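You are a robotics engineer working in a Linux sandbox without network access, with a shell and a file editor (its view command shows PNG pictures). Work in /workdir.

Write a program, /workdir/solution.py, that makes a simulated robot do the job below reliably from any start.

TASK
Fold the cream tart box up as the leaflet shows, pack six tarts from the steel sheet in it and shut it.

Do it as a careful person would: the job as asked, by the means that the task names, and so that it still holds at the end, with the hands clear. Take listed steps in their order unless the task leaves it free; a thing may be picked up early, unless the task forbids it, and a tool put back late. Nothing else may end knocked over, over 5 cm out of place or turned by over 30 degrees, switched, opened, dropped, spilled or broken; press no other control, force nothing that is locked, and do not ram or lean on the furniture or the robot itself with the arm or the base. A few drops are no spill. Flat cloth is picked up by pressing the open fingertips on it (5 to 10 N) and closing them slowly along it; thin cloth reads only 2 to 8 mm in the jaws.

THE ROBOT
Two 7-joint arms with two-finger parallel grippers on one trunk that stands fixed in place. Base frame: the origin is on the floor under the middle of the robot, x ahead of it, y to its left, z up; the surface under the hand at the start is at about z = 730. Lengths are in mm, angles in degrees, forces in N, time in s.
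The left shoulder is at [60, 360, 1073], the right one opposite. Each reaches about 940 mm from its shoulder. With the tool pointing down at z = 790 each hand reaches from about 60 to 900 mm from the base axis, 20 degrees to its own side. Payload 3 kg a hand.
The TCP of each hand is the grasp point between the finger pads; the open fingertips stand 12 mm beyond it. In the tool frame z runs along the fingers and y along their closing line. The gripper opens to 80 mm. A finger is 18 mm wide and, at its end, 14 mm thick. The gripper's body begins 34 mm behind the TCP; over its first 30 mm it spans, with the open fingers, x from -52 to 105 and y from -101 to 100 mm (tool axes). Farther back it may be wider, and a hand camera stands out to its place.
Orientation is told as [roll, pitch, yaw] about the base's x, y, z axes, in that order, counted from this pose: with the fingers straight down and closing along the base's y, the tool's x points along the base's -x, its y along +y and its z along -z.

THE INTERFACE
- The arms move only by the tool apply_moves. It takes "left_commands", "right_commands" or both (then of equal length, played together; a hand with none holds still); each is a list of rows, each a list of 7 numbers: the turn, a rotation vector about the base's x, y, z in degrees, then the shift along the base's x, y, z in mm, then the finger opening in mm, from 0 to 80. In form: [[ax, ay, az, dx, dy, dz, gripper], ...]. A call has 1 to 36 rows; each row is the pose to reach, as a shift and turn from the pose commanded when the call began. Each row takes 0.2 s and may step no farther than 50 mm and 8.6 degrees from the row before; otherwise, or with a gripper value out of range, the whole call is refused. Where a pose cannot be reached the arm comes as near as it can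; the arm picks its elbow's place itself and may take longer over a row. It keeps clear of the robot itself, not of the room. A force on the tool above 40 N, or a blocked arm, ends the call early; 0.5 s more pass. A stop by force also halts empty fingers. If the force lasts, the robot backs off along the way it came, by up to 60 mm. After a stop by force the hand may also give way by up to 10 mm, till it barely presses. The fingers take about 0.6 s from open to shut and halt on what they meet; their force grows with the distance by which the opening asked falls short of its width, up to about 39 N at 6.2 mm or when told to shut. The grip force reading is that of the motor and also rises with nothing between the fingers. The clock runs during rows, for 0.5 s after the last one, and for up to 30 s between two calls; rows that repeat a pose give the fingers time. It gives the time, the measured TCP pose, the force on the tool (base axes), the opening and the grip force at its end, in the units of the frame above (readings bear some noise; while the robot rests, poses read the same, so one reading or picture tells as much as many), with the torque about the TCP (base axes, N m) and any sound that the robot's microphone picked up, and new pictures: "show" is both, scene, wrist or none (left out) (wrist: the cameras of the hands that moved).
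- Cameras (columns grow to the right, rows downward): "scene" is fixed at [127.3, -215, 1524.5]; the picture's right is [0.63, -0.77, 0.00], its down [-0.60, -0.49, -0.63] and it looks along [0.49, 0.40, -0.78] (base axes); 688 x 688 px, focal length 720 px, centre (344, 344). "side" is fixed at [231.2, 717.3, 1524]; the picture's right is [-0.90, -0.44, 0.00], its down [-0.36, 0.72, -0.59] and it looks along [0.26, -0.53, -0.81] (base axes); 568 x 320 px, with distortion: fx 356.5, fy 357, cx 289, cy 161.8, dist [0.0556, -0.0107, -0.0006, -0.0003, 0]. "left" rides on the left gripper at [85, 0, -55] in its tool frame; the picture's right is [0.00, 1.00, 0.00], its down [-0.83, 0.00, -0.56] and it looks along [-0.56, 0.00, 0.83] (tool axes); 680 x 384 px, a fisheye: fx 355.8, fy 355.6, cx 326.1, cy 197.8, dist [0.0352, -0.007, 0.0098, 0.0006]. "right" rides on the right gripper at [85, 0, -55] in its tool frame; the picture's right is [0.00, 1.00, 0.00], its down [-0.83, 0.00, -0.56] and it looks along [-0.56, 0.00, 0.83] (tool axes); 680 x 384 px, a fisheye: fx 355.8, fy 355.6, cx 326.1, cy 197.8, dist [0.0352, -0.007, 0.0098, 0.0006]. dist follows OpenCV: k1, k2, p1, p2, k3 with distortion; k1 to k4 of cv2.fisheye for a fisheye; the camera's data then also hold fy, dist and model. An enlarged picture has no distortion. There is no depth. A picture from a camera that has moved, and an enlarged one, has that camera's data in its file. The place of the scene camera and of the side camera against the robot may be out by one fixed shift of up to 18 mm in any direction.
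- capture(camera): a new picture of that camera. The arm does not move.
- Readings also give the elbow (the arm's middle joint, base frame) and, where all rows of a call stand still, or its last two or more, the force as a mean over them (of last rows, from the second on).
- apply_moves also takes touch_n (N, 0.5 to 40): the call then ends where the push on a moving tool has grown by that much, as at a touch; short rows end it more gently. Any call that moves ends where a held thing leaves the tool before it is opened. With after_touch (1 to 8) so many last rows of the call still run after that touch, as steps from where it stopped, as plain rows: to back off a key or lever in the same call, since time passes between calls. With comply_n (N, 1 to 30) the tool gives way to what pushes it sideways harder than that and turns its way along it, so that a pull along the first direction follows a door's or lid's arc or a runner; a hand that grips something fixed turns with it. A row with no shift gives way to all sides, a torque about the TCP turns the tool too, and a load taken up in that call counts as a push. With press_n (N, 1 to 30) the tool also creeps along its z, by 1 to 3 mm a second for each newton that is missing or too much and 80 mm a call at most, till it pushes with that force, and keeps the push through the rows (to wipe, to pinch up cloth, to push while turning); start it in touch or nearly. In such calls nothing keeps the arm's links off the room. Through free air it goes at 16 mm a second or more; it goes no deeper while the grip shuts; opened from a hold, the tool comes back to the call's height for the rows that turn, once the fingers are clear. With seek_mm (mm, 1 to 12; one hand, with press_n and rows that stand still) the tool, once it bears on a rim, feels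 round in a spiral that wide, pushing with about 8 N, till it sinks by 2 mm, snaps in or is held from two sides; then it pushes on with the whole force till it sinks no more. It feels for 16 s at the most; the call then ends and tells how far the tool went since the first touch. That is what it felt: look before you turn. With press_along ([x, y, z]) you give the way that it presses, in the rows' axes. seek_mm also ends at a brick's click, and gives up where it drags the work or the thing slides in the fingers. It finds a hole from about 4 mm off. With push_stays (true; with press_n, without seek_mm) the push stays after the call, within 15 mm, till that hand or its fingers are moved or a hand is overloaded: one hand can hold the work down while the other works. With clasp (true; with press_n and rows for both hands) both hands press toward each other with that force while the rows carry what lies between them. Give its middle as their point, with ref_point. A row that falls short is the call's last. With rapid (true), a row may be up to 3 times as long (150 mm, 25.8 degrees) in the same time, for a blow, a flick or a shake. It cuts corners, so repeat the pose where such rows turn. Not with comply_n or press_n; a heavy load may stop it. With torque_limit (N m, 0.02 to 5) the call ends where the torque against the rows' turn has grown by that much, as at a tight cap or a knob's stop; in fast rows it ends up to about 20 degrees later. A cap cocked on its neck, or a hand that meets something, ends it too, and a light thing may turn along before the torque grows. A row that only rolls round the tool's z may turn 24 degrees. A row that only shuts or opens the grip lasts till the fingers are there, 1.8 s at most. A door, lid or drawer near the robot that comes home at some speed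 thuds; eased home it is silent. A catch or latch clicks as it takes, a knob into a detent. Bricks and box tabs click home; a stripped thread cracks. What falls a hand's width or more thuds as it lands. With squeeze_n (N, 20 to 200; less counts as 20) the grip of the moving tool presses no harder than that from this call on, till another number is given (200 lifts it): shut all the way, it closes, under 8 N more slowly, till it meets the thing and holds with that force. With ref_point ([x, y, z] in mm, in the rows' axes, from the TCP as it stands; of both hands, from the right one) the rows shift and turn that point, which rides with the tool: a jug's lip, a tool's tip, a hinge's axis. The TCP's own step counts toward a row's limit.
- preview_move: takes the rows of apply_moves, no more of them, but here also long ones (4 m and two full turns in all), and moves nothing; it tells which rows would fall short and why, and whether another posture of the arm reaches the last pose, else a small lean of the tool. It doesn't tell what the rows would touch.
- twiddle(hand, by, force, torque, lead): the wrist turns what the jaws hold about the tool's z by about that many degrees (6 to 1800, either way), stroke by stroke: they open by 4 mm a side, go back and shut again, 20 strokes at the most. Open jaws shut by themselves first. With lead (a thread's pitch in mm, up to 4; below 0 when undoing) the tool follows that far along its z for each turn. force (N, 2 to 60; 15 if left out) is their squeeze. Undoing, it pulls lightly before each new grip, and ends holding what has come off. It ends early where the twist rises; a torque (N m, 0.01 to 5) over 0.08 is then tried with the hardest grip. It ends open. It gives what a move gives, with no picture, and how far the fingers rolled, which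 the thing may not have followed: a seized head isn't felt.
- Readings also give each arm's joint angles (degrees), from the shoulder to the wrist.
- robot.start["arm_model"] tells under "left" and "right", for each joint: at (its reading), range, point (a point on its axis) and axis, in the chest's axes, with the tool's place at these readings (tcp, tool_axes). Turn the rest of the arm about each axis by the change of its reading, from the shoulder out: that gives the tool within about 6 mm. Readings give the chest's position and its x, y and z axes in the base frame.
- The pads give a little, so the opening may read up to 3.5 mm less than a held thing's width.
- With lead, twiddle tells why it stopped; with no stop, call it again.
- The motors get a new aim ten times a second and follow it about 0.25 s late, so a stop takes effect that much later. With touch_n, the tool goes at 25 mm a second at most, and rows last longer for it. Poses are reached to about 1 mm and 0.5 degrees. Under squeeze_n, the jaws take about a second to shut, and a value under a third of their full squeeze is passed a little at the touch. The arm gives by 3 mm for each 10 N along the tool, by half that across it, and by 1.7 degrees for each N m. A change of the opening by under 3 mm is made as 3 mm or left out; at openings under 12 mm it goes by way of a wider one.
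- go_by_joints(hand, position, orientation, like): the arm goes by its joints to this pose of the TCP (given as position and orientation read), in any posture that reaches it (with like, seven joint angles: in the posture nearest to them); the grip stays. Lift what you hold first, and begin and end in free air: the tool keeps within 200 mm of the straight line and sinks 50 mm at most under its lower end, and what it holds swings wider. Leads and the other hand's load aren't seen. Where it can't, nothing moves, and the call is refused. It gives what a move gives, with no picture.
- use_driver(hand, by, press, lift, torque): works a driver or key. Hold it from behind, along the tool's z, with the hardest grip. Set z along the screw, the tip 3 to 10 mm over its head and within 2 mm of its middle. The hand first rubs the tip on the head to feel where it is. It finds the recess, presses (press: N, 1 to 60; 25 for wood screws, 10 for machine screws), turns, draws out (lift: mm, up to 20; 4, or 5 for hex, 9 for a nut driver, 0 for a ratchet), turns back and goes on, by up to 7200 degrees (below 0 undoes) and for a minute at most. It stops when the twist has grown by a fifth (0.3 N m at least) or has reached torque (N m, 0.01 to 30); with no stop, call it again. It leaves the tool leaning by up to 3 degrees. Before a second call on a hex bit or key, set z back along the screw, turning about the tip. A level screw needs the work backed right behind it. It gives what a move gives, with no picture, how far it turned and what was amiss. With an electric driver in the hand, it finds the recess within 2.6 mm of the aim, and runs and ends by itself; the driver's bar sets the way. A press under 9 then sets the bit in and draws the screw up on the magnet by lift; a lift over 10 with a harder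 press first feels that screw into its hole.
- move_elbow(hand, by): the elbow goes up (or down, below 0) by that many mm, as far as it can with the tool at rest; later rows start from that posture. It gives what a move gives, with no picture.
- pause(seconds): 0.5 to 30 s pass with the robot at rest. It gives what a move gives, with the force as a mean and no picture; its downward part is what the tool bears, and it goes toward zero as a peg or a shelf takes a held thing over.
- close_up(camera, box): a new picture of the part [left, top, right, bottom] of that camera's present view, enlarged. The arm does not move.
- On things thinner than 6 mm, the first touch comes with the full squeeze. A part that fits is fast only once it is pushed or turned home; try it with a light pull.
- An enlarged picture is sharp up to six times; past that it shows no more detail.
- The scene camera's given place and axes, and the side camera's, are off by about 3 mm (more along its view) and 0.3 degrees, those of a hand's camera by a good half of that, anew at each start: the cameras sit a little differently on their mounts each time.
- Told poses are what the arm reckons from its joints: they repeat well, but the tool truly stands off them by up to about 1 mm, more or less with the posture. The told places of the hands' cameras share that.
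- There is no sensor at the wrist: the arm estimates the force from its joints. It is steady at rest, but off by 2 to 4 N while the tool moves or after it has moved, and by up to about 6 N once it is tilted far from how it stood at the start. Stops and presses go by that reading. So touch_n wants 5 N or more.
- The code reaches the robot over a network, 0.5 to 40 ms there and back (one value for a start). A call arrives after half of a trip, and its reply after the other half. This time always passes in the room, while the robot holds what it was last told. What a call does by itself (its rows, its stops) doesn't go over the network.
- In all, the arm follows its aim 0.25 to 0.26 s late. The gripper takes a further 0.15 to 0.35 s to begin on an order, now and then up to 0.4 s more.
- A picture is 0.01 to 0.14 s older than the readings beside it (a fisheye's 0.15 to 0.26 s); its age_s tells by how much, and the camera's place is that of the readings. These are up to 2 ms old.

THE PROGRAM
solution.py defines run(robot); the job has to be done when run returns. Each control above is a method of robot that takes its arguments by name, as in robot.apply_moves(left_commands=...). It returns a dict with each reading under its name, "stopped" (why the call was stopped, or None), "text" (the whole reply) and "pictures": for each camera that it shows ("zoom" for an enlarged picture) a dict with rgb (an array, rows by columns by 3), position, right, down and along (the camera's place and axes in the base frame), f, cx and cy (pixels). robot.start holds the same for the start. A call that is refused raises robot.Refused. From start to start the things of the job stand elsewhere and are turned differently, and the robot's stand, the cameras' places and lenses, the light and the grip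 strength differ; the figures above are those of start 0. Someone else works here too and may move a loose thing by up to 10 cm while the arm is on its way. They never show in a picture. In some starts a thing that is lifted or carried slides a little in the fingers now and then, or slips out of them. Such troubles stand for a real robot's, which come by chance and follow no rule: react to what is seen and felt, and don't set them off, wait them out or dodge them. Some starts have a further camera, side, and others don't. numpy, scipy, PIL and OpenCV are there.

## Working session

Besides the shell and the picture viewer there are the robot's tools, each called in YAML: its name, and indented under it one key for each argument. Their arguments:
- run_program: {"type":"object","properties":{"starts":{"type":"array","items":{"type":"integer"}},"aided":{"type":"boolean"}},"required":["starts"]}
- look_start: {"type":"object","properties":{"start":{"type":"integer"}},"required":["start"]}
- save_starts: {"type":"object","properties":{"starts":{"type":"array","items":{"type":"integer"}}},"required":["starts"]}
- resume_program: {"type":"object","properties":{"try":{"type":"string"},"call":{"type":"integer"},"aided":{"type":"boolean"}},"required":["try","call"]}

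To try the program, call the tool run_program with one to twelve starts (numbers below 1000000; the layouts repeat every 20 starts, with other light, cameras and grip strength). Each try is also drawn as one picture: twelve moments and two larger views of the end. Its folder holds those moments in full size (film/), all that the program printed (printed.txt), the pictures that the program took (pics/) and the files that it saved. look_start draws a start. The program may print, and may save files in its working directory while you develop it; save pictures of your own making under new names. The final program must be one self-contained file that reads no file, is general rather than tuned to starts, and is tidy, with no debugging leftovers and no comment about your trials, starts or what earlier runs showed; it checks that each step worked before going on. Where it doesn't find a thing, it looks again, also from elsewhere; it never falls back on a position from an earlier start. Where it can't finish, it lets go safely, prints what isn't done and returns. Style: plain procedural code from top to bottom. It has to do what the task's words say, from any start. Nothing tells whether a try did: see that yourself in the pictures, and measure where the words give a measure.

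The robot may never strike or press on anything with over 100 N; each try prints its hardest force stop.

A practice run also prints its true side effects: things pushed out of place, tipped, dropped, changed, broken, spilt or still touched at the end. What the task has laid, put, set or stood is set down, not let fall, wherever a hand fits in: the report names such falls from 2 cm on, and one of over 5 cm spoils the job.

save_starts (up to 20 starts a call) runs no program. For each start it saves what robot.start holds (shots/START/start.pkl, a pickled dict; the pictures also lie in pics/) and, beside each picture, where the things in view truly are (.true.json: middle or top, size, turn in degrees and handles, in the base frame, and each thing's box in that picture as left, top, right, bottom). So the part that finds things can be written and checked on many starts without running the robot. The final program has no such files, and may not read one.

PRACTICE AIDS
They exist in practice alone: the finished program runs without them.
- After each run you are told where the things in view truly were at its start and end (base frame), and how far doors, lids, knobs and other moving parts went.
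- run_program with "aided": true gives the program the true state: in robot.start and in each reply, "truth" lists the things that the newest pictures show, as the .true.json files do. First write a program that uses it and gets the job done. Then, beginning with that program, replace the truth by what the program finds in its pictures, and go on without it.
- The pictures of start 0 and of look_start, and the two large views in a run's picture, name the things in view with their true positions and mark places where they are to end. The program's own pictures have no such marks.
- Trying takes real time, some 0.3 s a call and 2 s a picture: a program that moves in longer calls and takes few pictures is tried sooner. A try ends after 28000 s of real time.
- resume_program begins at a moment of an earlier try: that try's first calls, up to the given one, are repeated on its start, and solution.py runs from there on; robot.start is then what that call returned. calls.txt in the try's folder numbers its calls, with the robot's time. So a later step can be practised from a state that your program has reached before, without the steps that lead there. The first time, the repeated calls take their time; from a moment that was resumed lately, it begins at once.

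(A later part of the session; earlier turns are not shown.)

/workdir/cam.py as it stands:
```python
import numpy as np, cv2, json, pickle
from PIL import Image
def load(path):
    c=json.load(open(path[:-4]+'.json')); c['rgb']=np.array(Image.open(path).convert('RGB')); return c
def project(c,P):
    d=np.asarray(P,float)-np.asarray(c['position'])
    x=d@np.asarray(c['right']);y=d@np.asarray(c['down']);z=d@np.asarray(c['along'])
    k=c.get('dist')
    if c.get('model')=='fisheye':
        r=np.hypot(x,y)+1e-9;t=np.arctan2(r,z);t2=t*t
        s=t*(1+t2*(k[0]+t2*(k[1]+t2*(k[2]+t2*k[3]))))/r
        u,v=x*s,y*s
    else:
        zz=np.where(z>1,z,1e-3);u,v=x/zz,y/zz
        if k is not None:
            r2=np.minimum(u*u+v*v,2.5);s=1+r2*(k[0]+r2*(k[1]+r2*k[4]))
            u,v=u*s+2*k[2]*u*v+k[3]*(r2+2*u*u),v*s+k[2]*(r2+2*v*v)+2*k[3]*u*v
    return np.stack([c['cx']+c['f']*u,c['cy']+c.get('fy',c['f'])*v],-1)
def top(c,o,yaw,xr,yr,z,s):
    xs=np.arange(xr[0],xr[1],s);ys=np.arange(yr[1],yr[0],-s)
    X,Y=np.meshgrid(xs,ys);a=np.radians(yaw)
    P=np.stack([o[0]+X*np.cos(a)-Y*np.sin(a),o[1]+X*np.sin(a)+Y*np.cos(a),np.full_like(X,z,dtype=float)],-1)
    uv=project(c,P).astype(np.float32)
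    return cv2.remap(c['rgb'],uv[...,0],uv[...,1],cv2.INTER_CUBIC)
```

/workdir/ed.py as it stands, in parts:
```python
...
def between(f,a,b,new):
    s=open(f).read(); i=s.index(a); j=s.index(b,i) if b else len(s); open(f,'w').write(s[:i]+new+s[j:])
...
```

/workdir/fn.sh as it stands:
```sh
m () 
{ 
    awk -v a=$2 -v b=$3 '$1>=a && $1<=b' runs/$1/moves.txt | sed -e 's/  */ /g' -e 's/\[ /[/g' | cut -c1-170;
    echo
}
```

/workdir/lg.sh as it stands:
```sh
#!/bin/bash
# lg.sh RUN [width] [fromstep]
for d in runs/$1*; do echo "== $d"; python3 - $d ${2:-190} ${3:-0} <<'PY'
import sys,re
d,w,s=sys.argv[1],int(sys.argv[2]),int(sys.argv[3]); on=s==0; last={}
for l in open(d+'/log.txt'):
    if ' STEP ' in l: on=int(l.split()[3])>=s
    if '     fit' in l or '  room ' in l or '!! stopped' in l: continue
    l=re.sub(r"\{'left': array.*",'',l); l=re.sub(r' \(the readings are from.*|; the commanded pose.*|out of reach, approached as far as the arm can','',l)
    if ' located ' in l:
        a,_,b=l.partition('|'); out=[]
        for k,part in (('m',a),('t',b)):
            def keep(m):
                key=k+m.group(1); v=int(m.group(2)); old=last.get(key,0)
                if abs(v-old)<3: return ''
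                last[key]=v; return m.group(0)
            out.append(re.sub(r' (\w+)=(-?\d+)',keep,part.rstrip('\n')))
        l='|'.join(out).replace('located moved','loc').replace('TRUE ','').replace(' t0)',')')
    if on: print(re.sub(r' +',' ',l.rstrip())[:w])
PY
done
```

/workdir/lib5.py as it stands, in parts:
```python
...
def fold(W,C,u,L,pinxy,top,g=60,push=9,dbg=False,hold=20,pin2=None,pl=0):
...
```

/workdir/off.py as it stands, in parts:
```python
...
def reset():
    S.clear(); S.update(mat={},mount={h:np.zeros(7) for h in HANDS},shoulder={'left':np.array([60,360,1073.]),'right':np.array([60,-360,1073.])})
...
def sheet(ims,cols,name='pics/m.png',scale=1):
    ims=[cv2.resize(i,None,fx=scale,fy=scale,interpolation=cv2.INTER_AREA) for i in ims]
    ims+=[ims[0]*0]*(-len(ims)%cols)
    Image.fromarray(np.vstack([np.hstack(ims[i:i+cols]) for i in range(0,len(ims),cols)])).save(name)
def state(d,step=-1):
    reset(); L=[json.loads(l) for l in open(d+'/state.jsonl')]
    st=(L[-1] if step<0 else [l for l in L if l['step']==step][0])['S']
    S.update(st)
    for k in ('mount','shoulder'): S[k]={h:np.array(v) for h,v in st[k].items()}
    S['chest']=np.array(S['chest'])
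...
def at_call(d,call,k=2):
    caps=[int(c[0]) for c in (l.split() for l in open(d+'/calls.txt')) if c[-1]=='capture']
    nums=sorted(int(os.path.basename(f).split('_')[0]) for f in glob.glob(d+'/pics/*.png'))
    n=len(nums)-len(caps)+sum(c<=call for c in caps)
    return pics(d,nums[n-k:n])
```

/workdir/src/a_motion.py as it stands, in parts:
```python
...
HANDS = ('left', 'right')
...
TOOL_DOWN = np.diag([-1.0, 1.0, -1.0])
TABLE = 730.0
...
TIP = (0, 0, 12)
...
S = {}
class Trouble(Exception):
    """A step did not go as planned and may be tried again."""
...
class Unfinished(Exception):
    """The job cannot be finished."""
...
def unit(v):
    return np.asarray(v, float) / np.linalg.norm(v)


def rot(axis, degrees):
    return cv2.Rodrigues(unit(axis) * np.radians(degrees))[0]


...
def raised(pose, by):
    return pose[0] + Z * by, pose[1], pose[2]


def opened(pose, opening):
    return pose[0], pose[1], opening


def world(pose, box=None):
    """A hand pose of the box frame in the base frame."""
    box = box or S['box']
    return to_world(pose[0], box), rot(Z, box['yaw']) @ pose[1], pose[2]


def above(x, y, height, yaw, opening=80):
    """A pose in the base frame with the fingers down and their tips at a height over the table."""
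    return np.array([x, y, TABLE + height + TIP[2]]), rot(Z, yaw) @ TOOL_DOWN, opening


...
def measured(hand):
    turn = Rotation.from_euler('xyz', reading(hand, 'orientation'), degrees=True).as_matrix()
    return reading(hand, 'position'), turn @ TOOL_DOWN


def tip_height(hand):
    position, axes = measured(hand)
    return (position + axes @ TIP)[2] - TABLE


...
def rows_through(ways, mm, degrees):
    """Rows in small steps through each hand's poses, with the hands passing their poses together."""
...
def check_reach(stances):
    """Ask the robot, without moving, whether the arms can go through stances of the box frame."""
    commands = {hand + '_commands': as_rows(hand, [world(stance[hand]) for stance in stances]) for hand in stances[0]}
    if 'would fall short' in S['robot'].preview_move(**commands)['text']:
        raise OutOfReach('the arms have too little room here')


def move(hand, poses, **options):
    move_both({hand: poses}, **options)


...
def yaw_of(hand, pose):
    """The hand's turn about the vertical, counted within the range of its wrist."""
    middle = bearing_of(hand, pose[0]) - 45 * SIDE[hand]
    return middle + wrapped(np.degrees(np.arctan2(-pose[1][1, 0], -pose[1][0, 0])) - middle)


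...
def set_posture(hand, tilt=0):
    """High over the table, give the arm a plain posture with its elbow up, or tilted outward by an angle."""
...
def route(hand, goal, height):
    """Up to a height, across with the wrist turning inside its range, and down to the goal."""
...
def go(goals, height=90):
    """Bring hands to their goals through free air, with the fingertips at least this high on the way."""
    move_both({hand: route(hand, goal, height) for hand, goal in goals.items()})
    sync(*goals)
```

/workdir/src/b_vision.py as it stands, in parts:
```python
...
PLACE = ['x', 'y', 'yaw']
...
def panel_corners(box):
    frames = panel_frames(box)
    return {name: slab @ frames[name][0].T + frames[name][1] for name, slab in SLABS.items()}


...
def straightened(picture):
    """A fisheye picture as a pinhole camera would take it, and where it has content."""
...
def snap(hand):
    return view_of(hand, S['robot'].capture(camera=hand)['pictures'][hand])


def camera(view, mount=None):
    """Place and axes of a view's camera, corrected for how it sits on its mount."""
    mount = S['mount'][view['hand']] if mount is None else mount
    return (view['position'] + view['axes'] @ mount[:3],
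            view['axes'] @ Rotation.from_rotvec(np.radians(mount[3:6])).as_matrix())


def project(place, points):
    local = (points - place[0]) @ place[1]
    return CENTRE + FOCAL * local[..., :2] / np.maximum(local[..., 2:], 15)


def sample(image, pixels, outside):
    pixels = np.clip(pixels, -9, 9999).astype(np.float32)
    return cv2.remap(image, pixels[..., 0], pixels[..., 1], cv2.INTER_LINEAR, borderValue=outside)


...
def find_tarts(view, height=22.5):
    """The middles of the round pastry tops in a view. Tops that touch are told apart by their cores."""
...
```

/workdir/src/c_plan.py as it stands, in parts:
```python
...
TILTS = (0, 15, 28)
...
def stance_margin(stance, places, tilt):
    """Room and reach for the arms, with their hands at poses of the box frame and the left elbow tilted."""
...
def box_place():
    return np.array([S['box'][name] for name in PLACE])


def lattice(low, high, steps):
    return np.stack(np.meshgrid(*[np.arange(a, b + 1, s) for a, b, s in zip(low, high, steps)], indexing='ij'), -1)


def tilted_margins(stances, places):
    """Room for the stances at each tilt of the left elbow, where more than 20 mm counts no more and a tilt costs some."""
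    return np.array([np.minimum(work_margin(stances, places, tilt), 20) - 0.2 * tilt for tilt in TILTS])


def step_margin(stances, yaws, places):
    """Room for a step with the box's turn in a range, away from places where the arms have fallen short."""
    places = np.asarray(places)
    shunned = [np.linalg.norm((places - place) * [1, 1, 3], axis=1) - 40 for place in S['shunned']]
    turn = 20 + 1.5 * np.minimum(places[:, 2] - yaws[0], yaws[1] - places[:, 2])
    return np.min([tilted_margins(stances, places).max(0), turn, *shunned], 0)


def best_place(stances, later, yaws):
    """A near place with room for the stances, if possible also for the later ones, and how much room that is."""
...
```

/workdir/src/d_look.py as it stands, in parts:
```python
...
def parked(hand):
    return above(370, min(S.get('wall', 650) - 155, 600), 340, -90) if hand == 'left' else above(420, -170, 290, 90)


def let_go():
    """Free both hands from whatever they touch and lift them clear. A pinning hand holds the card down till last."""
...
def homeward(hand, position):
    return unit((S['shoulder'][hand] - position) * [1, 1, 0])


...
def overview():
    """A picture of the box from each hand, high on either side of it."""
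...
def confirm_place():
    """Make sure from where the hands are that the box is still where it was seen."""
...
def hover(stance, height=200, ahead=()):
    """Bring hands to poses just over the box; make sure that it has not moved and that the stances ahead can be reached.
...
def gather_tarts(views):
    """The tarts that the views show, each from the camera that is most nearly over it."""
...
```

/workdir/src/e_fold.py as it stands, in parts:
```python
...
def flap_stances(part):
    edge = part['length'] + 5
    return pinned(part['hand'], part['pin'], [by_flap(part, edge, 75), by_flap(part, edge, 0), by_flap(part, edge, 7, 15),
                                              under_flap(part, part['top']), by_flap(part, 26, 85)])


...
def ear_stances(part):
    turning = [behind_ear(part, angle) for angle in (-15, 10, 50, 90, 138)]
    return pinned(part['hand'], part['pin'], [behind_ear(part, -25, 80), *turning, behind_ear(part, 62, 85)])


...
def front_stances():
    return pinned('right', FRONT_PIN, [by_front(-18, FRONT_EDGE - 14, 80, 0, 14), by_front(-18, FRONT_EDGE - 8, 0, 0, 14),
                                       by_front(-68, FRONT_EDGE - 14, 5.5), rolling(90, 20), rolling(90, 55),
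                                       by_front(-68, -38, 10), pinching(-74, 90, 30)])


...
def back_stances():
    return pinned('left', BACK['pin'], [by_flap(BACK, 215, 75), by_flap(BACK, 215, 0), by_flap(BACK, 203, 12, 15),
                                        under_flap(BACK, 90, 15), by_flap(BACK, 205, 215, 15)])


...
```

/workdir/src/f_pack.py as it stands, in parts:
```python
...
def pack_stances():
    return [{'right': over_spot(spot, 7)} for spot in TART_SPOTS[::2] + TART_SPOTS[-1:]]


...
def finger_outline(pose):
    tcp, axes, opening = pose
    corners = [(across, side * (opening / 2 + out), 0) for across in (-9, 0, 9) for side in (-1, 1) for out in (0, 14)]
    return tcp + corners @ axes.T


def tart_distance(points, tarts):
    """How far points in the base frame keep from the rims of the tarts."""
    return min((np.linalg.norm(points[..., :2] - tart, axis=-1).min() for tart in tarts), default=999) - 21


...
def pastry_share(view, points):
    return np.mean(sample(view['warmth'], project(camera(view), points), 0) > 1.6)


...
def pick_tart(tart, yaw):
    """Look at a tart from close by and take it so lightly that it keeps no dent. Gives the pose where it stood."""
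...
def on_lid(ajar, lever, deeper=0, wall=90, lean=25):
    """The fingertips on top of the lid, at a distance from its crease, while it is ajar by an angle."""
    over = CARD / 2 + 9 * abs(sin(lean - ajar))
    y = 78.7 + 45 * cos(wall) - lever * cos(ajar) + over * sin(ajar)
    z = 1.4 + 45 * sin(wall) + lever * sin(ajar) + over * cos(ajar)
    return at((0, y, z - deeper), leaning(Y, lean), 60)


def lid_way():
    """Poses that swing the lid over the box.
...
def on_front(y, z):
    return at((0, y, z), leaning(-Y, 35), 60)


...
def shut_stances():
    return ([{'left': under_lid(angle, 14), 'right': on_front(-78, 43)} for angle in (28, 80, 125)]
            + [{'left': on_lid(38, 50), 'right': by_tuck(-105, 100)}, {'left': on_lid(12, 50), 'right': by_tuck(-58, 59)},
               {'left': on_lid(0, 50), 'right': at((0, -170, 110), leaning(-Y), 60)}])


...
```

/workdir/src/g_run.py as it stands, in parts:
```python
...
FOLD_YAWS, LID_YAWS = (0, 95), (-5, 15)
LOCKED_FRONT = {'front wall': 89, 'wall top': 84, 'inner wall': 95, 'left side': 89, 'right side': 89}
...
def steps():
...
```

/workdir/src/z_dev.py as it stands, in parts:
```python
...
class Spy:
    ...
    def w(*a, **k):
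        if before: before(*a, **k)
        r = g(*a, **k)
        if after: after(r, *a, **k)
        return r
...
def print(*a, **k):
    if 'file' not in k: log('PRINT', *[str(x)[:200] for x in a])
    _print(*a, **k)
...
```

```bash
cd /workdir; . fn.sh; ./lg.sh 105_start45 220 | head -40; m 105_start45 12 20; m 105_start45 120 127
```

```text
== runs/105_start45
 0 0 STEP 0 survey
 12 17 survey (411.4 173.2 -1.7) TRUE (411 174 -2 t0) edge 238.0 wall 728.0 leaflet [608. 304. -6.] [ 475.2 -119.5] [ 74.6 146.6]
 12 17 STEP 1 do_flap left side
 12 17 slide to [410. 407. 28.]
 18 35 PRINT Trouble: stopped in row 27 (left hand): the force on the tool passed its limit at 40 N
 26 45 loc 88.4 (416.4 255.7 10.9) | (416 257 11)
 26 45 slide to [410. 407. 28.]
 37 69 loc 29.6 (419.6 381.3 24.0) | (419 383 24)
 37 69 slide to [410. 407. 28.]
 47 85 loc 3.6 (411.9 404.4 27.6) | (411 406 28)
 59 102 pushed 9 [16. 4. 0.]
 71 149 loc 1.8 (410.7 405.8 28.3) ls=84 | (409 407 28) ls=84
 71 149 STEP 2 do_flap right side
 71 149 carry to [422. 377. 33.]
 84 173 loc 1.6 (423.2 376.1 33.2) | (422 378 33)
 98 193 pushed 9 [-14. -3. 7.]
 110 241 loc 2.1 (425.0 378.0 33.5) rs=84 | (424 379 34) rfe=-6 rs=85 rbe=-6
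 110 241 STEP 3 do_ear right back ear
 110 241 carry to [428. 248. -3.]
 123 263 loc 0.8 (428.0 247.2 -3.0) | (428 249 -3)
 124 271 PRINT Trouble: stopped in row 11 (left hand): the arm was blocked (forearm on something outside)
 126 275 PRINT On lifting the hands: stopped in row 3 (left hand): the arm was blocked (forearm on something outside)
 129 280 PRINT On lifting the hands: stopped in row 2 (left hand): the arm was blocked
 141 300 loc 0.9 (428.6 247.4 -2.9) | (428 249 -3)
 142 308 PRINT Trouble: stopped in row 11 (left hand): the arm was blocked (forearm on something outside)
 144 312 PRINT On lifting the hands: stopped in row 3 (left hand): the arm was blocked (forearm on something outside)
 148 319 PRINT On lifting the hands: stopped in row 1 (left hand): the arm was blocked (forearm on something outside)
 151 323 PRINT On lifting the hands: stopped in row 1 (left hand): the arm was blocked (forearm on something outside)
 153 326 PRINT On lifting the hands: stopped in row 2 (left hand): the arm was blocked (forearm on something outside)
 155 330 PRINT Not done: the hands cannot be lifted clear
13 26.3 go L* [40.2 99.9 73.4] F [-0.7 -0.5 0.4] g14.3/0.1 tl -5 ey 298 | R* [-118.1 -102.5 73.3] F [1.1 0. 1.7] g13.8/0.0 tl 0 ey -202 | 
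16 28.0 slide L* [39.8 100.2 7.1] F [-0.5 -0.3 0.8] g14.3/0.1 tl -4 ey 275 | R* [-118.1 -103.2 6.4] F [-0.1 -1.1 3.4] g13.8/0.1 tl 0 ey -160 | 
17 29.4 slide L* [40.2 99.9 3.4] F [-1.6 -0.5 8.6] g14.3/0.0 tl -3 ey 282 | R* [-118.2 -103.1 3. ] F [-0.5 -3.9 9.9] g13.8/0.0 tl 0 ey -158 | 
18 35.1 slide L* [5.7 205.1 3.4] F [-0.8 -0. 2.4] g14.6/0.4 tl -1 ey 343 | R* [-89.1 -33.4 3.1] F [0.6 -1.8 2.5] g13.8/0.1 tl 2 ey -140 | 
19 37.9 let_go L* [6.2 204.7 89.6] F [1.8 -1.3 -1.1] g14.3/0.0 tl -1 ey 358 | R* [-88.9 -34.2 89.5] F [1.4 -0.5 1.7] g13.8/0.1 tl 2 ey -182 | 
20 42.0 go L* [-5.4 198.7 279.3] F [0.3 0.1 1.2] g80.1/0.0 tl 5 ey 384 | R* [2.4 -71.7 280.1] F [-1.4 2.1 0.1] g79.8/0.0 tl 2 ey -263 | 

120 262.3 go L* [-0.3 199.3 280.2] F [0.9 -1. 1.8] g79.8/0.1 tl -5 ey 322 | R* [14.1 -70. 280. ] F [0.1 1.3 1.1] g80.1/0.1 tl 1 ey -205 | 
124 270.6 go L* [15. 221.7 226.6] F [0. 0. 1.4] g79.8/0.0 tl 71 ey 657 | R* [-73.9 52.6 227.1] F [-1. -0.2 0. ] g3.6/0.0 tl -4 ey -118 | 
125 273.1 let_go L* [14.4 221.2 225.7] F [0.1 0.6 1.3] g79.8/0.0 tl 71 ey 657 | R* [-73.2 53.1 227.6] F [-0.8 -0.4 -0.5] g3.6/0.1 tl -4 ey -118 | 
126 274.7 go L* [14.3 220.8 225.4] F [0.1 0.2 0.8] g79.8/0.0 tl 71 ey 657 | R* [-73.4 52.8 227.6] F [0.4 0.1 1.2] g54.9/0.1 tl -4 ey -118 | 
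127 276.2 let_go L* [14.3 220.2 225.5] F [0.1 0. 0.9] g79.8/0.1 tl 71 ey 656 | R* [-73.9 52.8 227. ] F [0.8 0. 1.1] g79.8/0.0 tl -4 ey -118 | 
```

```bash
cd /workdir; ls runs/105_start45 runs/105_start45/film; sed -n 14,22p runs/105_start45/calls.txt | cut -c1-300; cat off.py | head -60
```

```text
runs/105_start45:
calls.txt
film
film.png
log.txt
moves.txt
pics
printed.txt
solution.py
state.jsonl

runs/105_start45/film:
00_0s.png
01_26s.png
02_42s.png
03_69s.png
04_90s.png
05_109s.png
06_137s.png
07_165s.png
08_198s.png
09_257s.png
10_287s.png
11_330s.png
14 26.3 s capture
15 26.4 s capture
16 28.0 s apply_moves
17 29.4 s apply_moves
18 35.1 s apply_moves
19 37.9 s apply_moves
20 42.0 s apply_moves
21 43.0 s go_by_joints
22 43.0 s capture
import glob,json,time,sys,os
import numpy as np
from PIL import Image
from cam import load
np.set_printoptions(precision=2,suppress=True,linewidth=220)
for f in sorted(glob.glob('/workdir/src/[a-g]_*.py')): exec(compile(open(f).read(),f,'exec'))
def reset():
    S.clear(); S.update(mat={},mount={h:np.zeros(7) for h in HANDS},shoulder={'left':np.array([60,360,1073.]),'right':np.array([60,-360,1073.])})
def views_in(d):
    out=[]
    for f in sorted(glob.glob(d+'/pics/*.png'),key=lambda f:int(os.path.basename(f).split('_')[0])):
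        h=os.path.basename(f)[:-4].split('_')[1]
        if h in HANDS:
            c=load(f); v=view_of(h,c); v['file']=f; v['pic']=c; out.append(v)
    return out
def draw(v,box,reach=4):
    im=straightened(v['pic'])[0].astype(np.uint8).copy()
    for p in outline_points(v,box)[2]: cv2.circle(im,tuple(int(round(x)) for x in p),1,(255,0,0),-1)
    for p in edge_matches(v,box,reach)[2]: cv2.circle(im,tuple(int(round(x)) for x in p),1,(0,255,0),-1)
    return im
def sheet(ims,cols,name='pics/m.png',scale=1):
    ims=[cv2.resize(i,None,fx=scale,fy=scale,interpolation=cv2.INTER_AREA) for i in ims]
    ims+=[ims[0]*0]*(-len(ims)%cols)
    Image.fromarray(np.vstack([np.hstack(ims[i:i+cols]) for i in range(0,len(ims),cols)])).save(name)
def state(d,step=-1):
    reset(); L=[json.loads(l) for l in open(d+'/state.jsonl')]
    st=(L[-1] if step<0 else [l for l in L if l['step']==step][0])['S']
    S.update(st)
    for k in ('mount','shoulder'): S[k]={h:np.array(v) for h,v in st[k].items()}
    S['chest']=np.array(S['chest'])
def pics(d,nums):
    out=[]
    for n in nums:
        f=glob.glob(d+'/pics/%03d_*.png'%n)[0]; h=os.path.basename(f)[:-4].split('_')[1]
        c=load(f); v=view_of(h,c); v['file']=f; v['pic']=c; out.append(v)
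    return out
def last(d,k=2):
    return pics(d,sorted(int(os.path.basename(f)[:3]) for f in glob.glob(d+'/pics/*.png'))[-k:])
def verdict(v,box):
    im=straightened(v['pic'])[0].astype(np.uint8).copy()
    _,_,spots,normals=outline_points(v,box)
    if len(spots):
      inner,outer=sample(v['warmth'],spots[:,None]+normals[:,None]*[[-4],[4]],0.6).T
      for p,i,o in zip(spots,inner,outer):
        c=(255,0,0) if i<0.3 else (255,0,255) if 0.95<o<1.5 else (0,255,0) if i>0.8 and o<0.3 else (255,255,0)
        cv2.circle(im,tuple(int(round(x)) for x in p),2,c,-1)
    return im[20:500,110:810]
def at_call(d,call,k=2):
    caps=[int(c[0]) for c in (l.split() for l in open(d+'/calls.txt')) if c[-1]=='capture']
    nums=sorted(int(os.path.basename(f).split('_')[0]) for f in glob.glob(d+'/pics/*.png'))
    n=len(nums)-len(caps)+sum(c<=call for c in caps)
    return pics(d,nums[n-k:n])
```

View /workdir/runs/105_start45/film.png

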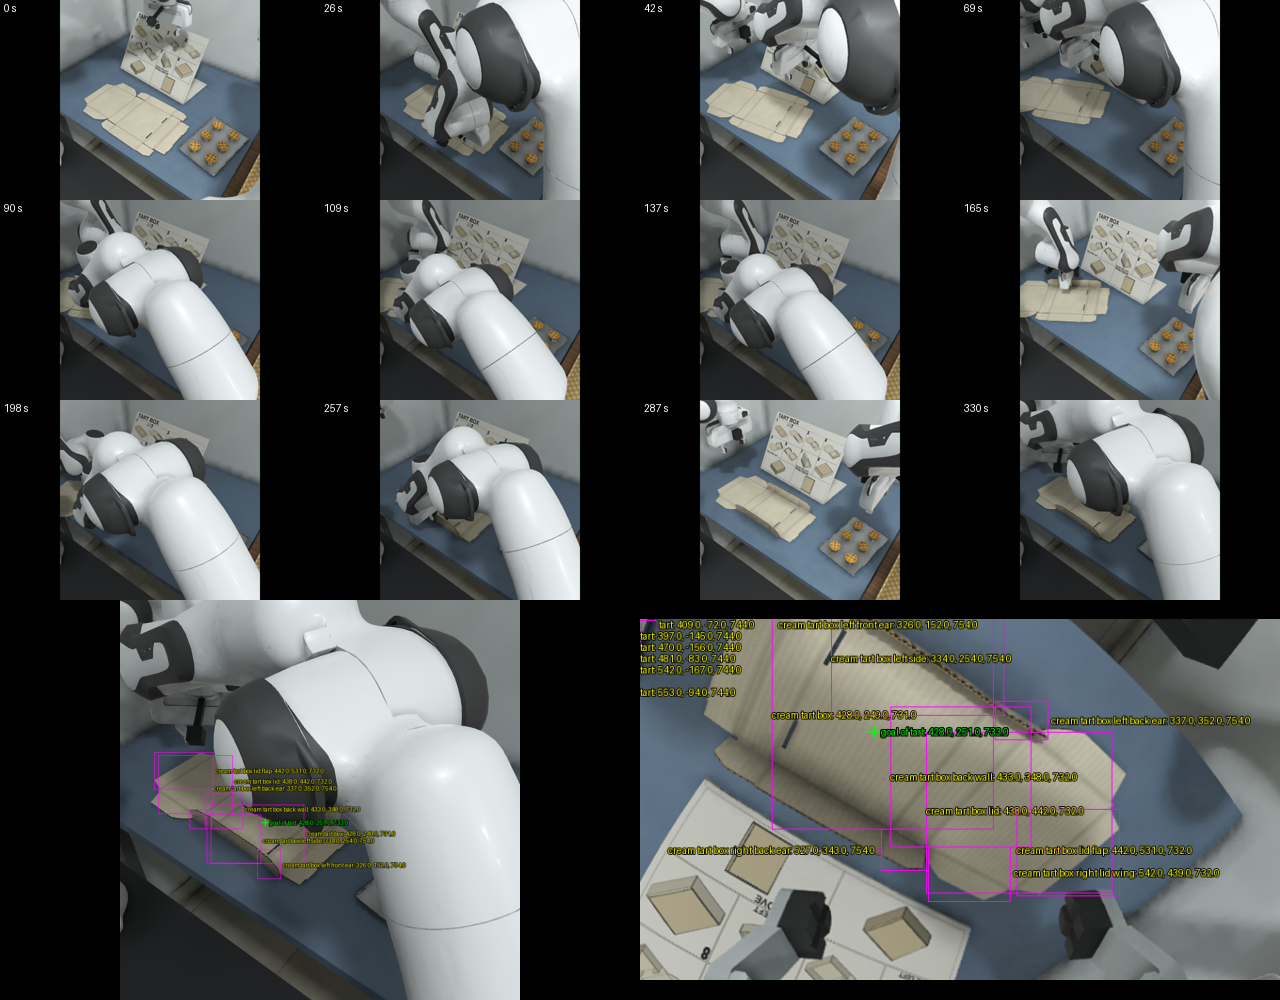

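```bash
cd /workdir; cat t6.py; cat ed.py; tail -22 t6.out | cut -c1-260
```

```text
from off import *
import pickle, multiprocessing as mp
L=pickle.load(open('L20.pkl','rb'))
def job(s):
    reset(); S.update(L[s]); S['shunned']=[]; out=['%d (%.0f %.0f %.0f)'%(s,*box_place())]; t=time.time(); tm=0
    J=[]
    for st in steps()[1:]:
        f=st[0].__name__
        if f=='do_flap': J.append((st[1]['name'],flap_stances(st[1]),st[3],st[4],{st[1]['name']:st[2]+12}))
        if f=='do_ear': J.append((st[1]['name'],ear_stances(st[1]),st[2],FOLD_YAWS,{st[1]['name']:82}))
        if f=='do_front': J.append(('front',front_stances(),[],FOLD_YAWS,LOCKED_FRONT))
        if f=='do_back': J.append(('back',back_stances(),st[1],LID_YAWS,{'back wall':35}))
        if f=='do_tarts': J.append(('pack',pack_stances(),shut_stances(),LID_YAWS,{}))
        if f=='do_lid': J.append(('shut',shut_stances(),[],LID_YAWS,{}))
    for name,st,later,yaws,upd in J:
        if name=='shut': S['sheet top']=10
        nm=''.join(w[0] for w in name.split()) if ' ' in name else name; t=time.time()
        room=step_margin(st,yaws,[box_place()])[0]; txt=''
        if room<5:
            goal,best=best_place(st,later,yaws)
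            if room<best-5:
                line=np.linspace(box_place(),goal,6); up=[h for h in HANDS if S['box'].get(h+' side',0)>36]
                if up: h=max(up,key=lambda h:stance_margin({h:on_side(h)},line,0).min()); g={h:on_side(h)}
                else: g=max(SLIDE_GRIPS,key=lambda g:min(work_margin([g],line).min(),15))
                path=plan_path(goal,[g]); pm=work_margin([g],path)
                S['box']={**S['box'],**dict(zip(PLACE,goal))}; txt='>(%.0f %.0f %.0f)'%tuple(goal)+('' if pm.min()>3 else ' path %.0f/%.0f'%(pm[0],pm.min()))
        tm=max(tm,time.time()-t)
        m=tilted_margins(st,[box_place()])[:,0]
        if txt or m.max()<10 or m.argmax(): out.append('%s%s %.0f%s'%(nm,txt,m.max(),'t'*m.argmax()))
        S['box']={**S['box'],**upd}
    return ' | '.join(out)+'  %.0fs'%tm
with mp.Pool(2) as pool: print('\n'.join(pool.map(job,[int(a) for a in sys.argv[1:]] or list(L))))
import re
def sub(f,a,b,n=1):
    s=open(f).read(); assert s.count(a)>=1,(f,a); open(f,'w').write(s.replace(a,b) if n==0 else s.replace(a,b,n))
def between(f,a,b,new):
    s=open(f).read(); i=s.index(a); j=s.index(b,i) if b else len(s); open(f,'w').write(s[:i]+new+s[j:])
A,B,C,Dl,E,F,G,Zd=['/workdir/src/'+x for x in ('a_motion.py','b_vision.py','c_plan.py','d_look.py','e_fold.py','f_pack.py','g_run.py','z_dev.py')]
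   right back ear   room -8 -> [393. 212.  21.] 1 0.1s  r0:1 r1:1 r2:1 apart -75
   left wing        room -44 -> [555. 170.  92.] 8 0.1s  box:8 r0:8 r1:8 apart 69
   tuck             room -103 -> [498. 170.  10.] 20 0.0s  box:44 r0:58 r1:58 apart 71
25 edge 238.0 leaflet [608. 308.  -6.] [411.17 173.89  -1.68]
   right side       room -25 -> [389. 224.  27.] 3 0.1s  box:3 r1:3 r0:8 apart -14
   left side        room 1 -> [368. 266.  19.] 6 0.1s  box:7 l1:7 l0:23 apart -19
   right back ear   room -23 -> [368. 224.  14.] -1 0.1s  r0:1 r1:1 r2:1 apart -65
   left back ear    room -1 -> [389. 236.  23.] 12 0.1s  box:15 arms4:51 arms3:65 apart 51
   left wing        room -36 -> [503. 155.  77.] -1 0.1s  box:-1 l3:-1 r0:-0 apart 22
   right wing       room -1 -> [497. 131.  84.] 7 0.1s  box:7 l0:7 l1:7 apart 91
   tuck             room -91 -> [437. 188.  10.] 20 0.1s  box:44 arms0:60 arms3:63 apart 60
27 edge 290.0 leaflet [736. -12.  10.] [441.13 116.67  16.66]
   right side       room 1 -> [462. 152.  32.] 25 0.1s  box:25 r0:34 r1:35 apart 4
   right front ear  room 3 -> [399. 203.  25.] 16 0.1s  box:19 l0:31 l1:31 apart 99
   left wing        room -53 -> [582. 152.  73.] 21 0.1s  arms2:21 arms0:21 box:25 apart 7
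   tuck             room -81 -> [558. 143.  10.] 20 0.1s  r0:42 r1:42 r2:42 apart 82
33 edge 238.0 leaflet [720.  32.   2.] [537.74 152.58  34.51]
   right side       room 3 -> [440. 164.  29.] 22 0.1s  r1:27 box:36 r0:54 apart -2
   right back ear   room 1 -> [476. 140.  28.] 20 0.1s  r0:20 box:29 r1:35 apart -49
   right front ear  room 3 -> [410. 188.  28.] 20 0.1s  box:21 l0:37 l1:37 apart 99
   left wing        room -28 -> [539. 104.  60.] 20 0.1s  arms2:22 arms3:33 arms0:35 apart -13
   tuck             room -103 -> [542. 110.  10.] 20 0.1s  box:68 r0:77 r1:77 apart 90
```

```bash
cd /workdir; cp -r src src_ctx14a; python3 - <<'EOF'
from ed import *
between(Dl,"def homeward(","def overview(",'''def drawn_in(hand, pose, by=150):
    """A pose shifted toward the hand's own shoulder, as far as the arm can fold."""
    home = (S['shoulder'][hand] - pose[0]) * [1, 1, 0]
    return pose[0] + unit(home) * np.clip(np.linalg.norm(home) - 420, 0, by), pose[1], pose[2]


def draw_back(hand):
    """Raise an arm's elbow and take its hand to its parking place."""
    with suppress(S['robot'].Refused):
        S['reply'] = S['robot'].move_elbow(hand=hand, by=250)
    pose = S['aim'][hand]
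    move(hand, [drawn_in(hand, pose) if hand == 'right' else raised(drawn_in(hand, pose, 30), max(0, 200 - tip_height(hand)))])
    go({hand: parked(hand)}, 280)
    set_posture(hand)


def lift_to(goals):
    """Bring hands to goals high over the table, one by one where they are in each other's way."""
    for order in ((), HANDS[::-1], HANDS, HANDS[::-1]):
        try:
            for hand in order:
                draw_back(hand)
            if max(tip_height(hand) for hand in HANDS) < 120:
                move('right', [drawn_in('right', S['aim']['right'])])
            go(goals, 280 if order else 200)
            break
        except Trouble as trouble:
            print('On lifting the hands:', trouble)
            let_go()
    else:
        raise Unfinished('the hands cannot be lifted clear')
    for hand in goals:
        set_posture(hand)


''')
between(Dl,"def hover(","def gather_tarts(",'''def hover(stance, height=200, ahead=()):
    """Bring hands to poses just over the box; make sure that it has not moved and that the stances ahead can be reached.

    Of two hands the right one comes in low from its own side, under the left arm, whose elbow may be tilted out of its way.
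    """
    goals = {hand: world(pose) for hand, pose in stance.items()}
    if len(goals) == 2:
        tilt = TILTS[tilted_margins(ahead, [box_place()]).argmax()]
        go({'left': raised(goals['left'], 65 if tilt else 0), 'right': drawn_in('right', goals['right'])}, height)
        if tilt:
            set_posture('left', tilt)
        height = 0
    go(goals, height)
    confirm_place()
    if ahead:
        check_reach(ahead)


''')
between(A,"def route(","def go(",'''def route(hand, goal, height):
    """Up to a height, across with the wrist turning inside its range, and down to the goal. At no height, straight there."""
    if not height:
        return [goal] * 3
    start = S['aim'][hand]
    up, down = (raised(pose, max(0, TABLE + height + TIP[2] - pose[0][2])) for pose in (start, goal))
    first, last = yaw_of(hand, start), yaw_of(hand, goal)
    across = [(up[0] + (down[0] - up[0]) * t, rot(Z, first + (last - first) * t) @ TOOL_DOWN, goal[2]) for t in (1 / 3, 2 / 3)]
    return [up, *across, down, goal, goal, goal]


''')
EOF
cat > t7.py <<'EOF'
from off import *
import pickle, multiprocessing as mp
L=pickle.load(open('L20.pkl','rb'))
OLD=os.environ.get('OLD')
def ov():
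    corners = np.vstack(list(panel_corners(S['box']).values()))
    x, y, _ = (corners.min(0) + corners.max(0)) / 2
    x, y = np.clip(x, 380, 560), np.clip(y, 0, 340)
    return {'left': above(x, y + 135, 280, -90), 'right': above(x, y - 135, 280, 90)}
def along(goals,height,tilt):
    rows=rows_through({h:route(h,goals.get(h,S['aim'][h]),height) for h in HANDS},40,8); ms=[]
    for i in range(len(rows['left'])):
        st={h:(rows[h][i][0]-Z*TABLE,*rows[h][i][1:]) for h in HANDS}
        one=min(stance_margin({h:st[h]},[(0,0,0)],tilt)[0] for h in HANDS); both=stance_margin(st,[(0,0,0)],tilt)[0]
        ms.append((one,both if both<one else 99))
    S['aim'].update({h:rows[h][-1] for h in HANDS})
    return np.min(ms,0)
def travel(st,tilt,height=200):
    S['aim']=ov(); g={h:world(p) for h,p in st[0].items()}
    if OLD: a=along(g,height,0)
    else: a=np.minimum(along({'left':raised(g['left'],65 if tilt else 0),'right':drawn_in('right',g['right'])},height,0),along(g,0,tilt))
    S['aim']={h:world(p) for h,p in st[-1].items()}
    b=np.array([99,99]) if OLD else along({'right':drawn_in('right',S['aim']['right'])},0,tilt)
    b=np.minimum(b,along(ov(),200,tilt))
    return a,b
def job(s):
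    reset(); S.update(L[s]); S['shunned']=[]; out=['%d'%s]; n=0
    J=[]
    for st in steps()[1:]:
        f=st[0].__name__
        if f=='do_flap': J.append((st[1]['name'],flap_stances(st[1]),st[3],st[4],{st[1]['name']:st[2]+12}))
        if f=='do_ear': J.append((st[1]['name'],ear_stances(st[1]),st[2],FOLD_YAWS,{st[1]['name']:82}))
        if f=='do_front': J.append(('front',front_stances(),[],FOLD_YAWS,LOCKED_FRONT))
        if f=='do_back': J.append(('back',back_stances(),st[1],LID_YAWS,{'back wall':35}))
        if f=='do_tarts': J.append(('pack',pack_stances(),shut_stances(),LID_YAWS,{}))
        if f=='do_lid': J.append(('shut',shut_stances(),[],LID_YAWS,{}))
    for name,st,later,yaws,upd in J:
        if name=='shut': S['sheet top']=10
        nm=''.join(w[0] for w in name.split()) if ' ' in name else name
        room=step_margin(st,yaws,[box_place()])[0]
        if room<5:
            goal,best=best_place(st,later,yaws)
            if room<best-5: S['box']={**S['box'],**dict(zip(PLACE,goal))}; n+=1
        m=tilted_margins(st,[box_place()])[:,0]
        if name=='shut': st=[{'left':raised(lid_way()[0],130),'right':on_front(-78,75)},{'left':on_lid(0,50,-100),'right':st[-1]['right']}]
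        if name!='pack':
            a,b=travel(st,TILTS[m.argmax()],220 if name=='shut' else 200)
            txt=' '.join('%s%.0f'%(k,v) for k,v in zip(('in:','inA:','out:','outA:'),[*a,*b]) if v<3)
            if txt: out.append('%s%s %s'%(nm,'t'*m.argmax(),txt))
        S['box']={**S['box'],**upd}
    return ' | '.join(out)+' mv%d'%n
with mp.Pool(2) as pool: print('\n'.join(pool.map(job,[int(a) for a in sys.argv[1:]] or list(L))))
EOF
export OMP_NUM_THREADS=1; OLD=1 python3 t7.py 44 45 48 54 55 58; echo; python3 t7.py
```

```text
44 | ls inA:-25 outA:-32 | rst inA:-13 outA:-4 | rbe inA:-31 outA:-25 | lw inA:-74 outA:-76 | rw inA:-61 outA:-64 mv6
45 | ls inA:-33 outA:-33 | rstt inA:-33 outA:-2 | rbe inA:-59 outA:-45 | lw inA:-76 outA:-78 | rw in:-7 out:-7 outA:2 | tuck inA:-0 outA:2 mv8
48 | ls inA:-24 outA:-28 | rst inA:-11 outA:-2 | rbe inA:-21 outA:-24 | frontt outA:2 | lw inA:-75 outA:-76 | rw inA:-58 outA:-61 mv6
54 | ls inA:-53 outA:-55 | rbe inA:-41 outA:-32 mv5
55 | ls inA:-16 outA:-20 | rst inA:-5 outA:-0 | rbe inA:-45 outA:-37 | lwt inA:-27 outA:-6 | rw inA:-3 outA:-12 | tuck outA:-1 mv7
58 | ls inA:-1 outA:-9 | rbe inA:-33 outA:-28 | lfe in:2 | lw outA:-4 | tuck outA:-0 mv5

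40 mv6
41 | rbe in:-8 out:-8 | shut in:-2 mv5
42 mv6
43 | rfe in:2 mv7
44 | rfe in:-0 mv6
45 | rfe in:2 | rw in:-7 out:-7 mv8
46 | rfe in:-5 mv5
47 | rfe in:0 mv2
48 mv6
49 mv4
50 | rfe in:0 mv7
51 | rfe in:-2 mv3
52 | rfe in:1 mv7
53 | rfe in:-0 mv2
54 | rfe in:-5 mv5
55 | rfe in:0 mv7
56 | rfe in:3 mv6
57 | rfe in:3 mv4
58 | rfe in:1 mv5
59 mv3
```

```bash
cd /workdir; sed -i 's/np.linalg.norm(home) - 420, 0, by/np.linalg.norm(home) - 440, 0, by/' src/d_look.py; ./lg.sh 105_start58 200 12 | tail -22 | head -12; python3 - <<'EOF'
from off import *
d='runs/105_start58'; state(d,12)
v=at_call(d,531,1)[0]
im=straightened(v['pic'])[0].astype(np.uint8).copy()
w=np.clip(v['warmth']*100,0,255).astype(np.uint8)
print(find_tarts(v), v['position'])
sheet([im,np.dstack([w]*3)],2,scale=0.7)
EOF
sed -n '/^def view_of/,/^def /p;/^def find_tarts/,/^def /p' src/b_vision.py
```

```text
 562 1006 PRINT Trouble: another tart lies in the way of the fingers
 567 1014 loc 0.2 (469.5 225.4 12.1) | (470 224 12)
 570 1018 tarts in [[-48.0, -22.0], [-2.0, -22.0], [-48.0, 27.0], [-2.0, 27.0], [46.0, 27.0]] out [[627.0, -154.0]] TRUE [[417.0, 242.0, 743.0], [463.0, 252.0, 743.0], [509.0, 261.0, 743.0], [427.0, 1
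 570 1018 spot [ 47 -22 45]
 572 1022 PRINT Trouble: another tart lies in the way of the fingers
 577 1029 loc 0.3 (469.3 225.2 12.1) | (470 224 12)
 580 1034 tarts in [[-48.0, -21.0], [-2.0, -21.0], [-48.0, 27.0], [-2.0, 27.0], [46.0, 27.0]] out [[627.0, -155.0]] TRUE [[417.0, 242.0, 743.0], [463.0, 252.0, 743.0], [509.0, 261.0, 743.0], [427.0, 1
 580 1034 spot [ 47 -22 45]
 582 1038 PRINT Trouble: another tart lies in the way of the fingers
 587 1045 loc 0.4 (469.6 225.4 12.2) | (470 224 12)
 590 1050 tarts in [[-47.0, -21.0], [-1.0, -22.0], [-48.0, 27.0], [-1.0, 27.0], [46.0, 27.0]] out [[627.0, -155.0]] TRUE [[417.0, 242.0, 743.0], [463.0, 252.0, 743.0], [509.0, 261.0, 743.0], [427.0, 1
 590 1050 spot [ 47 -22 45]
[array([ 627.91, -155.8 ])] [ 701.  -198.   841.1]
def view_of(hand, picture):
    """A picture as warmth: 0 on the mat, about 0.6 on grey, 1 on card and over 2 on pastry."""
    image, seen = straightened(picture)
    red, _, blue = cv2.split(cv2.GaussianBlur(image, (0, 0), 0.7) + 3)
    ratio = np.log(red / blue)
    lit = np.sort(ratio[seen & (blue > 45)])
    bluest = lit[len(lit) // 50]
    level = float(np.median(lit[lit < bluest + 0.1]))
    if hand not in S['mat'] or level < S['mat'][hand] + 0.06:
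        S['mat'][hand] = level
    level = S['mat'][hand]
    warmth = np.where(seen & (red + blue > 30), (ratio - level) / CARD_WARMTH, 0.6).astype(np.float32)
    return {'hand': hand, 'warmth': warmth, 'seen': seen, 'bright': red + blue,
            'blueness': blue - red * np.float32(np.exp(-level - CARD_WARMTH)),
            'mat': warmth < 0.3, 'card': (warmth > 0.85) & (warmth < 1.6),
            'position': np.array(picture['position'], float),
            'axes': np.array([picture['right'], picture['down'], picture['along']], float).T}


def snap(hand):
def find_tarts(view, height=22.5):
    """The middles of the round pastry tops in a view. Tops that touch are told apart by their cores."""
    places = view['position'][:2] - 400 + np.indices((800, 800)).transpose(1, 2, 0)
    pastry = (from_above(view, 'warmth', places, height) > 1.75).astype(np.uint8)
    pastry = cv2.morphologyEx(pastry, cv2.MORPH_CLOSE, np.ones((3, 3), np.uint8))
    outlines = cv2.findContours(pastry, cv2.RETR_LIST, cv2.CHAIN_APPROX_NONE)[0]
    cv2.drawContours(pastry, [outline for outline in outlines if cv2.contourArea(outline) < 300], -1, 1, cv2.FILLED)
    cores = (cv2.distanceTransform(pastry, cv2.DIST_L2, 5) > 13).astype(np.uint8)
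    points, tarts = places[pastry > 0], []
    for core in cv2.findContours(cores, cv2.RETR_EXTERNAL, cv2.CHAIN_APPROX_NONE)[0]:
        (column, row), radius = cv2.minEnclosingCircle(core)
        distances = np.linalg.norm(points - places[round(row), round(column)], axis=1)
        if 3 < radius < 14 and (distances < 19).sum() > 960 and (abs(distances - 27) < 2).sum() < 380:
            tarts.append(points[distances < 24].mean(0))
    return tarts


def mat_map(views):
```

View /workdir/pics/m.png

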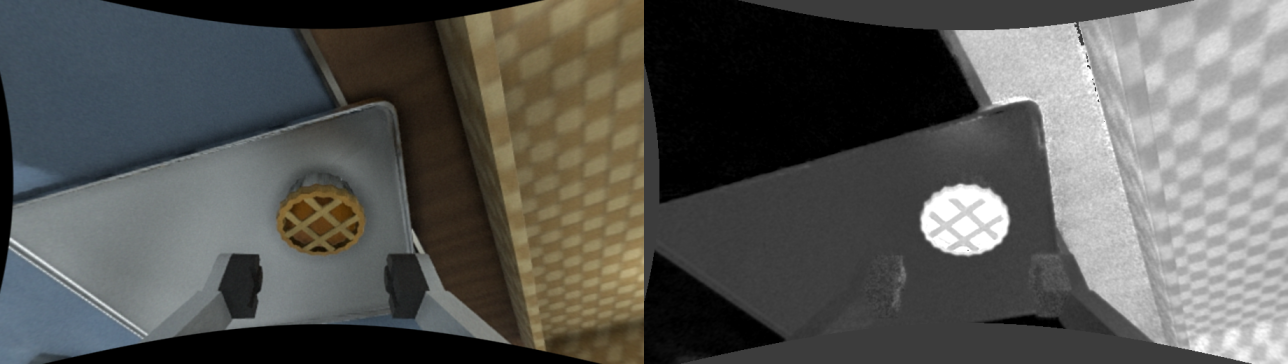

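```bash
cd /workdir; python3 - <<'EOF'
from ed import *
between(F,"def pastry_share(","def pick_tart(",'''def shows_pastry(view, points):
    return sample(view['warmth'], project(camera(view), points), 0) > 1.6


def tart_is_held():
    """Whether the hand's camera sees pastry where the top of a held tart would be."""
    tcp, axes = measured('right')
    return shows_pastry(snap('right'), tcp + lattice((0, -14, 0), (14, 14, 0), (1, 1, 1))[:, :, 0] @ axes.T).mean() > 0.5


def fingers_have_room(view, pose):
    """Whether no other tart lies under the open fingers. Beyond the mat colour does not tell: the wood there looks like pastry."""
    tcp, axes, _ = pose
    under = lattice((-11, 26, -1.5), (11, 42, -1.5), (1, 1, 1)).reshape(-1, 3)
    under = tcp + np.vstack([under, under * (1, -1, 1)]) @ axes.T
    others = [tart for tart in find_tarts(view) if np.linalg.norm(tart - tcp[:2]) > 20]
    return (np.mean(shows_pastry(view, under[None]) & (under[:, 1] > S['mat end'] + 20)) < 0.01
            and tart_distance(finger_outline(opened(pose, 50)), others) > -1)


''')
between(F,"    for side in (-1, 1):\n        under_finger","    move('right', [opened(raised(home, 24), 50)",'''    if not fingers_have_room(view, home):
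        raise Trouble('another tart lies in the way of the fingers')
''')
EOF
sed -n '/^def sample/,/^def /p;/^def project/,/^def /p' src/b_vision.py; python3 - <<'EOF'
from off import *
d='runs/105_start58'; state(d,12)
v=at_call(d,531,1)[0]; print(S['mat end'])
for yaw in (60,-30,150): print(fingers_have_room(v,above(628,-155,9,yaw,40)))
EOF
. fn.sh; ./lg.sh 105_start48 200 13;  ./lg.sh 105_start55 200 7 | head -12; ./lg.sh 105_start58 200 10 | head -14
```

```text
def project(place, points):
    local = (points - place[0]) @ place[1]
    return CENTRE + FOCAL * local[..., :2] / np.maximum(local[..., 2:], 15)


def sample(image, pixels, outside):
def sample(image, pixels, outside):
    pixels = np.clip(pixels, -9, 9999).astype(np.float32)
    return cv2.remap(image, pixels[..., 0], pixels[..., 1], cv2.INTER_LINEAR, borderValue=outside)


def filled(polygons, size):
-184.0
True
True
True
== runs/105_start48
 639 1170 STEP 13 do_lid
 662 1224 loc 2.5 (464.2 116.7 1.6) tuck=63 bw=87 lid=85 | (465 117 2) ls=90 lid=93 bw=87 tuck=86
 684 1272 loc 1.4 (464.8 117.1 1.4) lid=94 | (465 117 2)
 684 1272 PRINT The box is folded, packed and shut.
== runs/105_start55
 230 460 STEP 7 do_front
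 246 482 pushed 13 [ -4. -17. 6.]
 263 520 loc 1.1 (409.6 249.6 11.7) fw=9 | (409 250 12) ls=84 wt=15 rs=83
 279 542 pushed 13 [ -3. -14. 4.]
 291 569 !! ['heard: click, click']
 298 583 loc 1.3 (409.9 250.7 11.8) ls=89 rs=89 fw=89 wt=84 iw=95 | (410 250 12) ls=89 lfe=90 fw=89 wt=80 iw=99 rfe=90 rs=89
 308 595 loc 0.3 (410.0 250.4 11.8) | (410 251 12) wt=86 iw=92
 308 595 STEP 8 do_flap left wing
 308 595 carry to [464. 233. 24.]
 321 614 loc 0.9 (463.5 232.7 23.8) | (463 233 24)
 322 614 !! ['left hand : row 11 (row 11: the arm would meet the other arm; short by 6.0 mm and 3.0 degrees)']
== runs/105_start58
 290 604 STEP 10 do_flap tuck
 290 604 carry to [468. 227. 12.]
 295 614 PRINT Trouble: the box seems to have moved
 300 621 loc 0.4 (602.2 388.4 88.4) tuck=65 | (603 388 88)
 300 621 carry to [468. 227. 12.]
 314 651 loc 0.9 (468.0 226.2 12.0) tuck=51 | (469 226 12)
 317 655 PRINT Trouble: the box seems to have moved
 321 660 loc 0.5 (468.0 226.7 12.0) | (469 226 12)
 332 674 pushed 7 [ 2. 18. -1.]
 344 712 loc 0.9 (470.1 225.5 12.0) tuck=68 | (471 224 12) tuck=69
 344 712 STEP 11 do_back
 366 758 loc 0.8 (469.5 225.5 12.1) bw=37 lid=6 | (470 224 12) bw=36 lid=7
 366 758 STEP 12 do_tarts
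```

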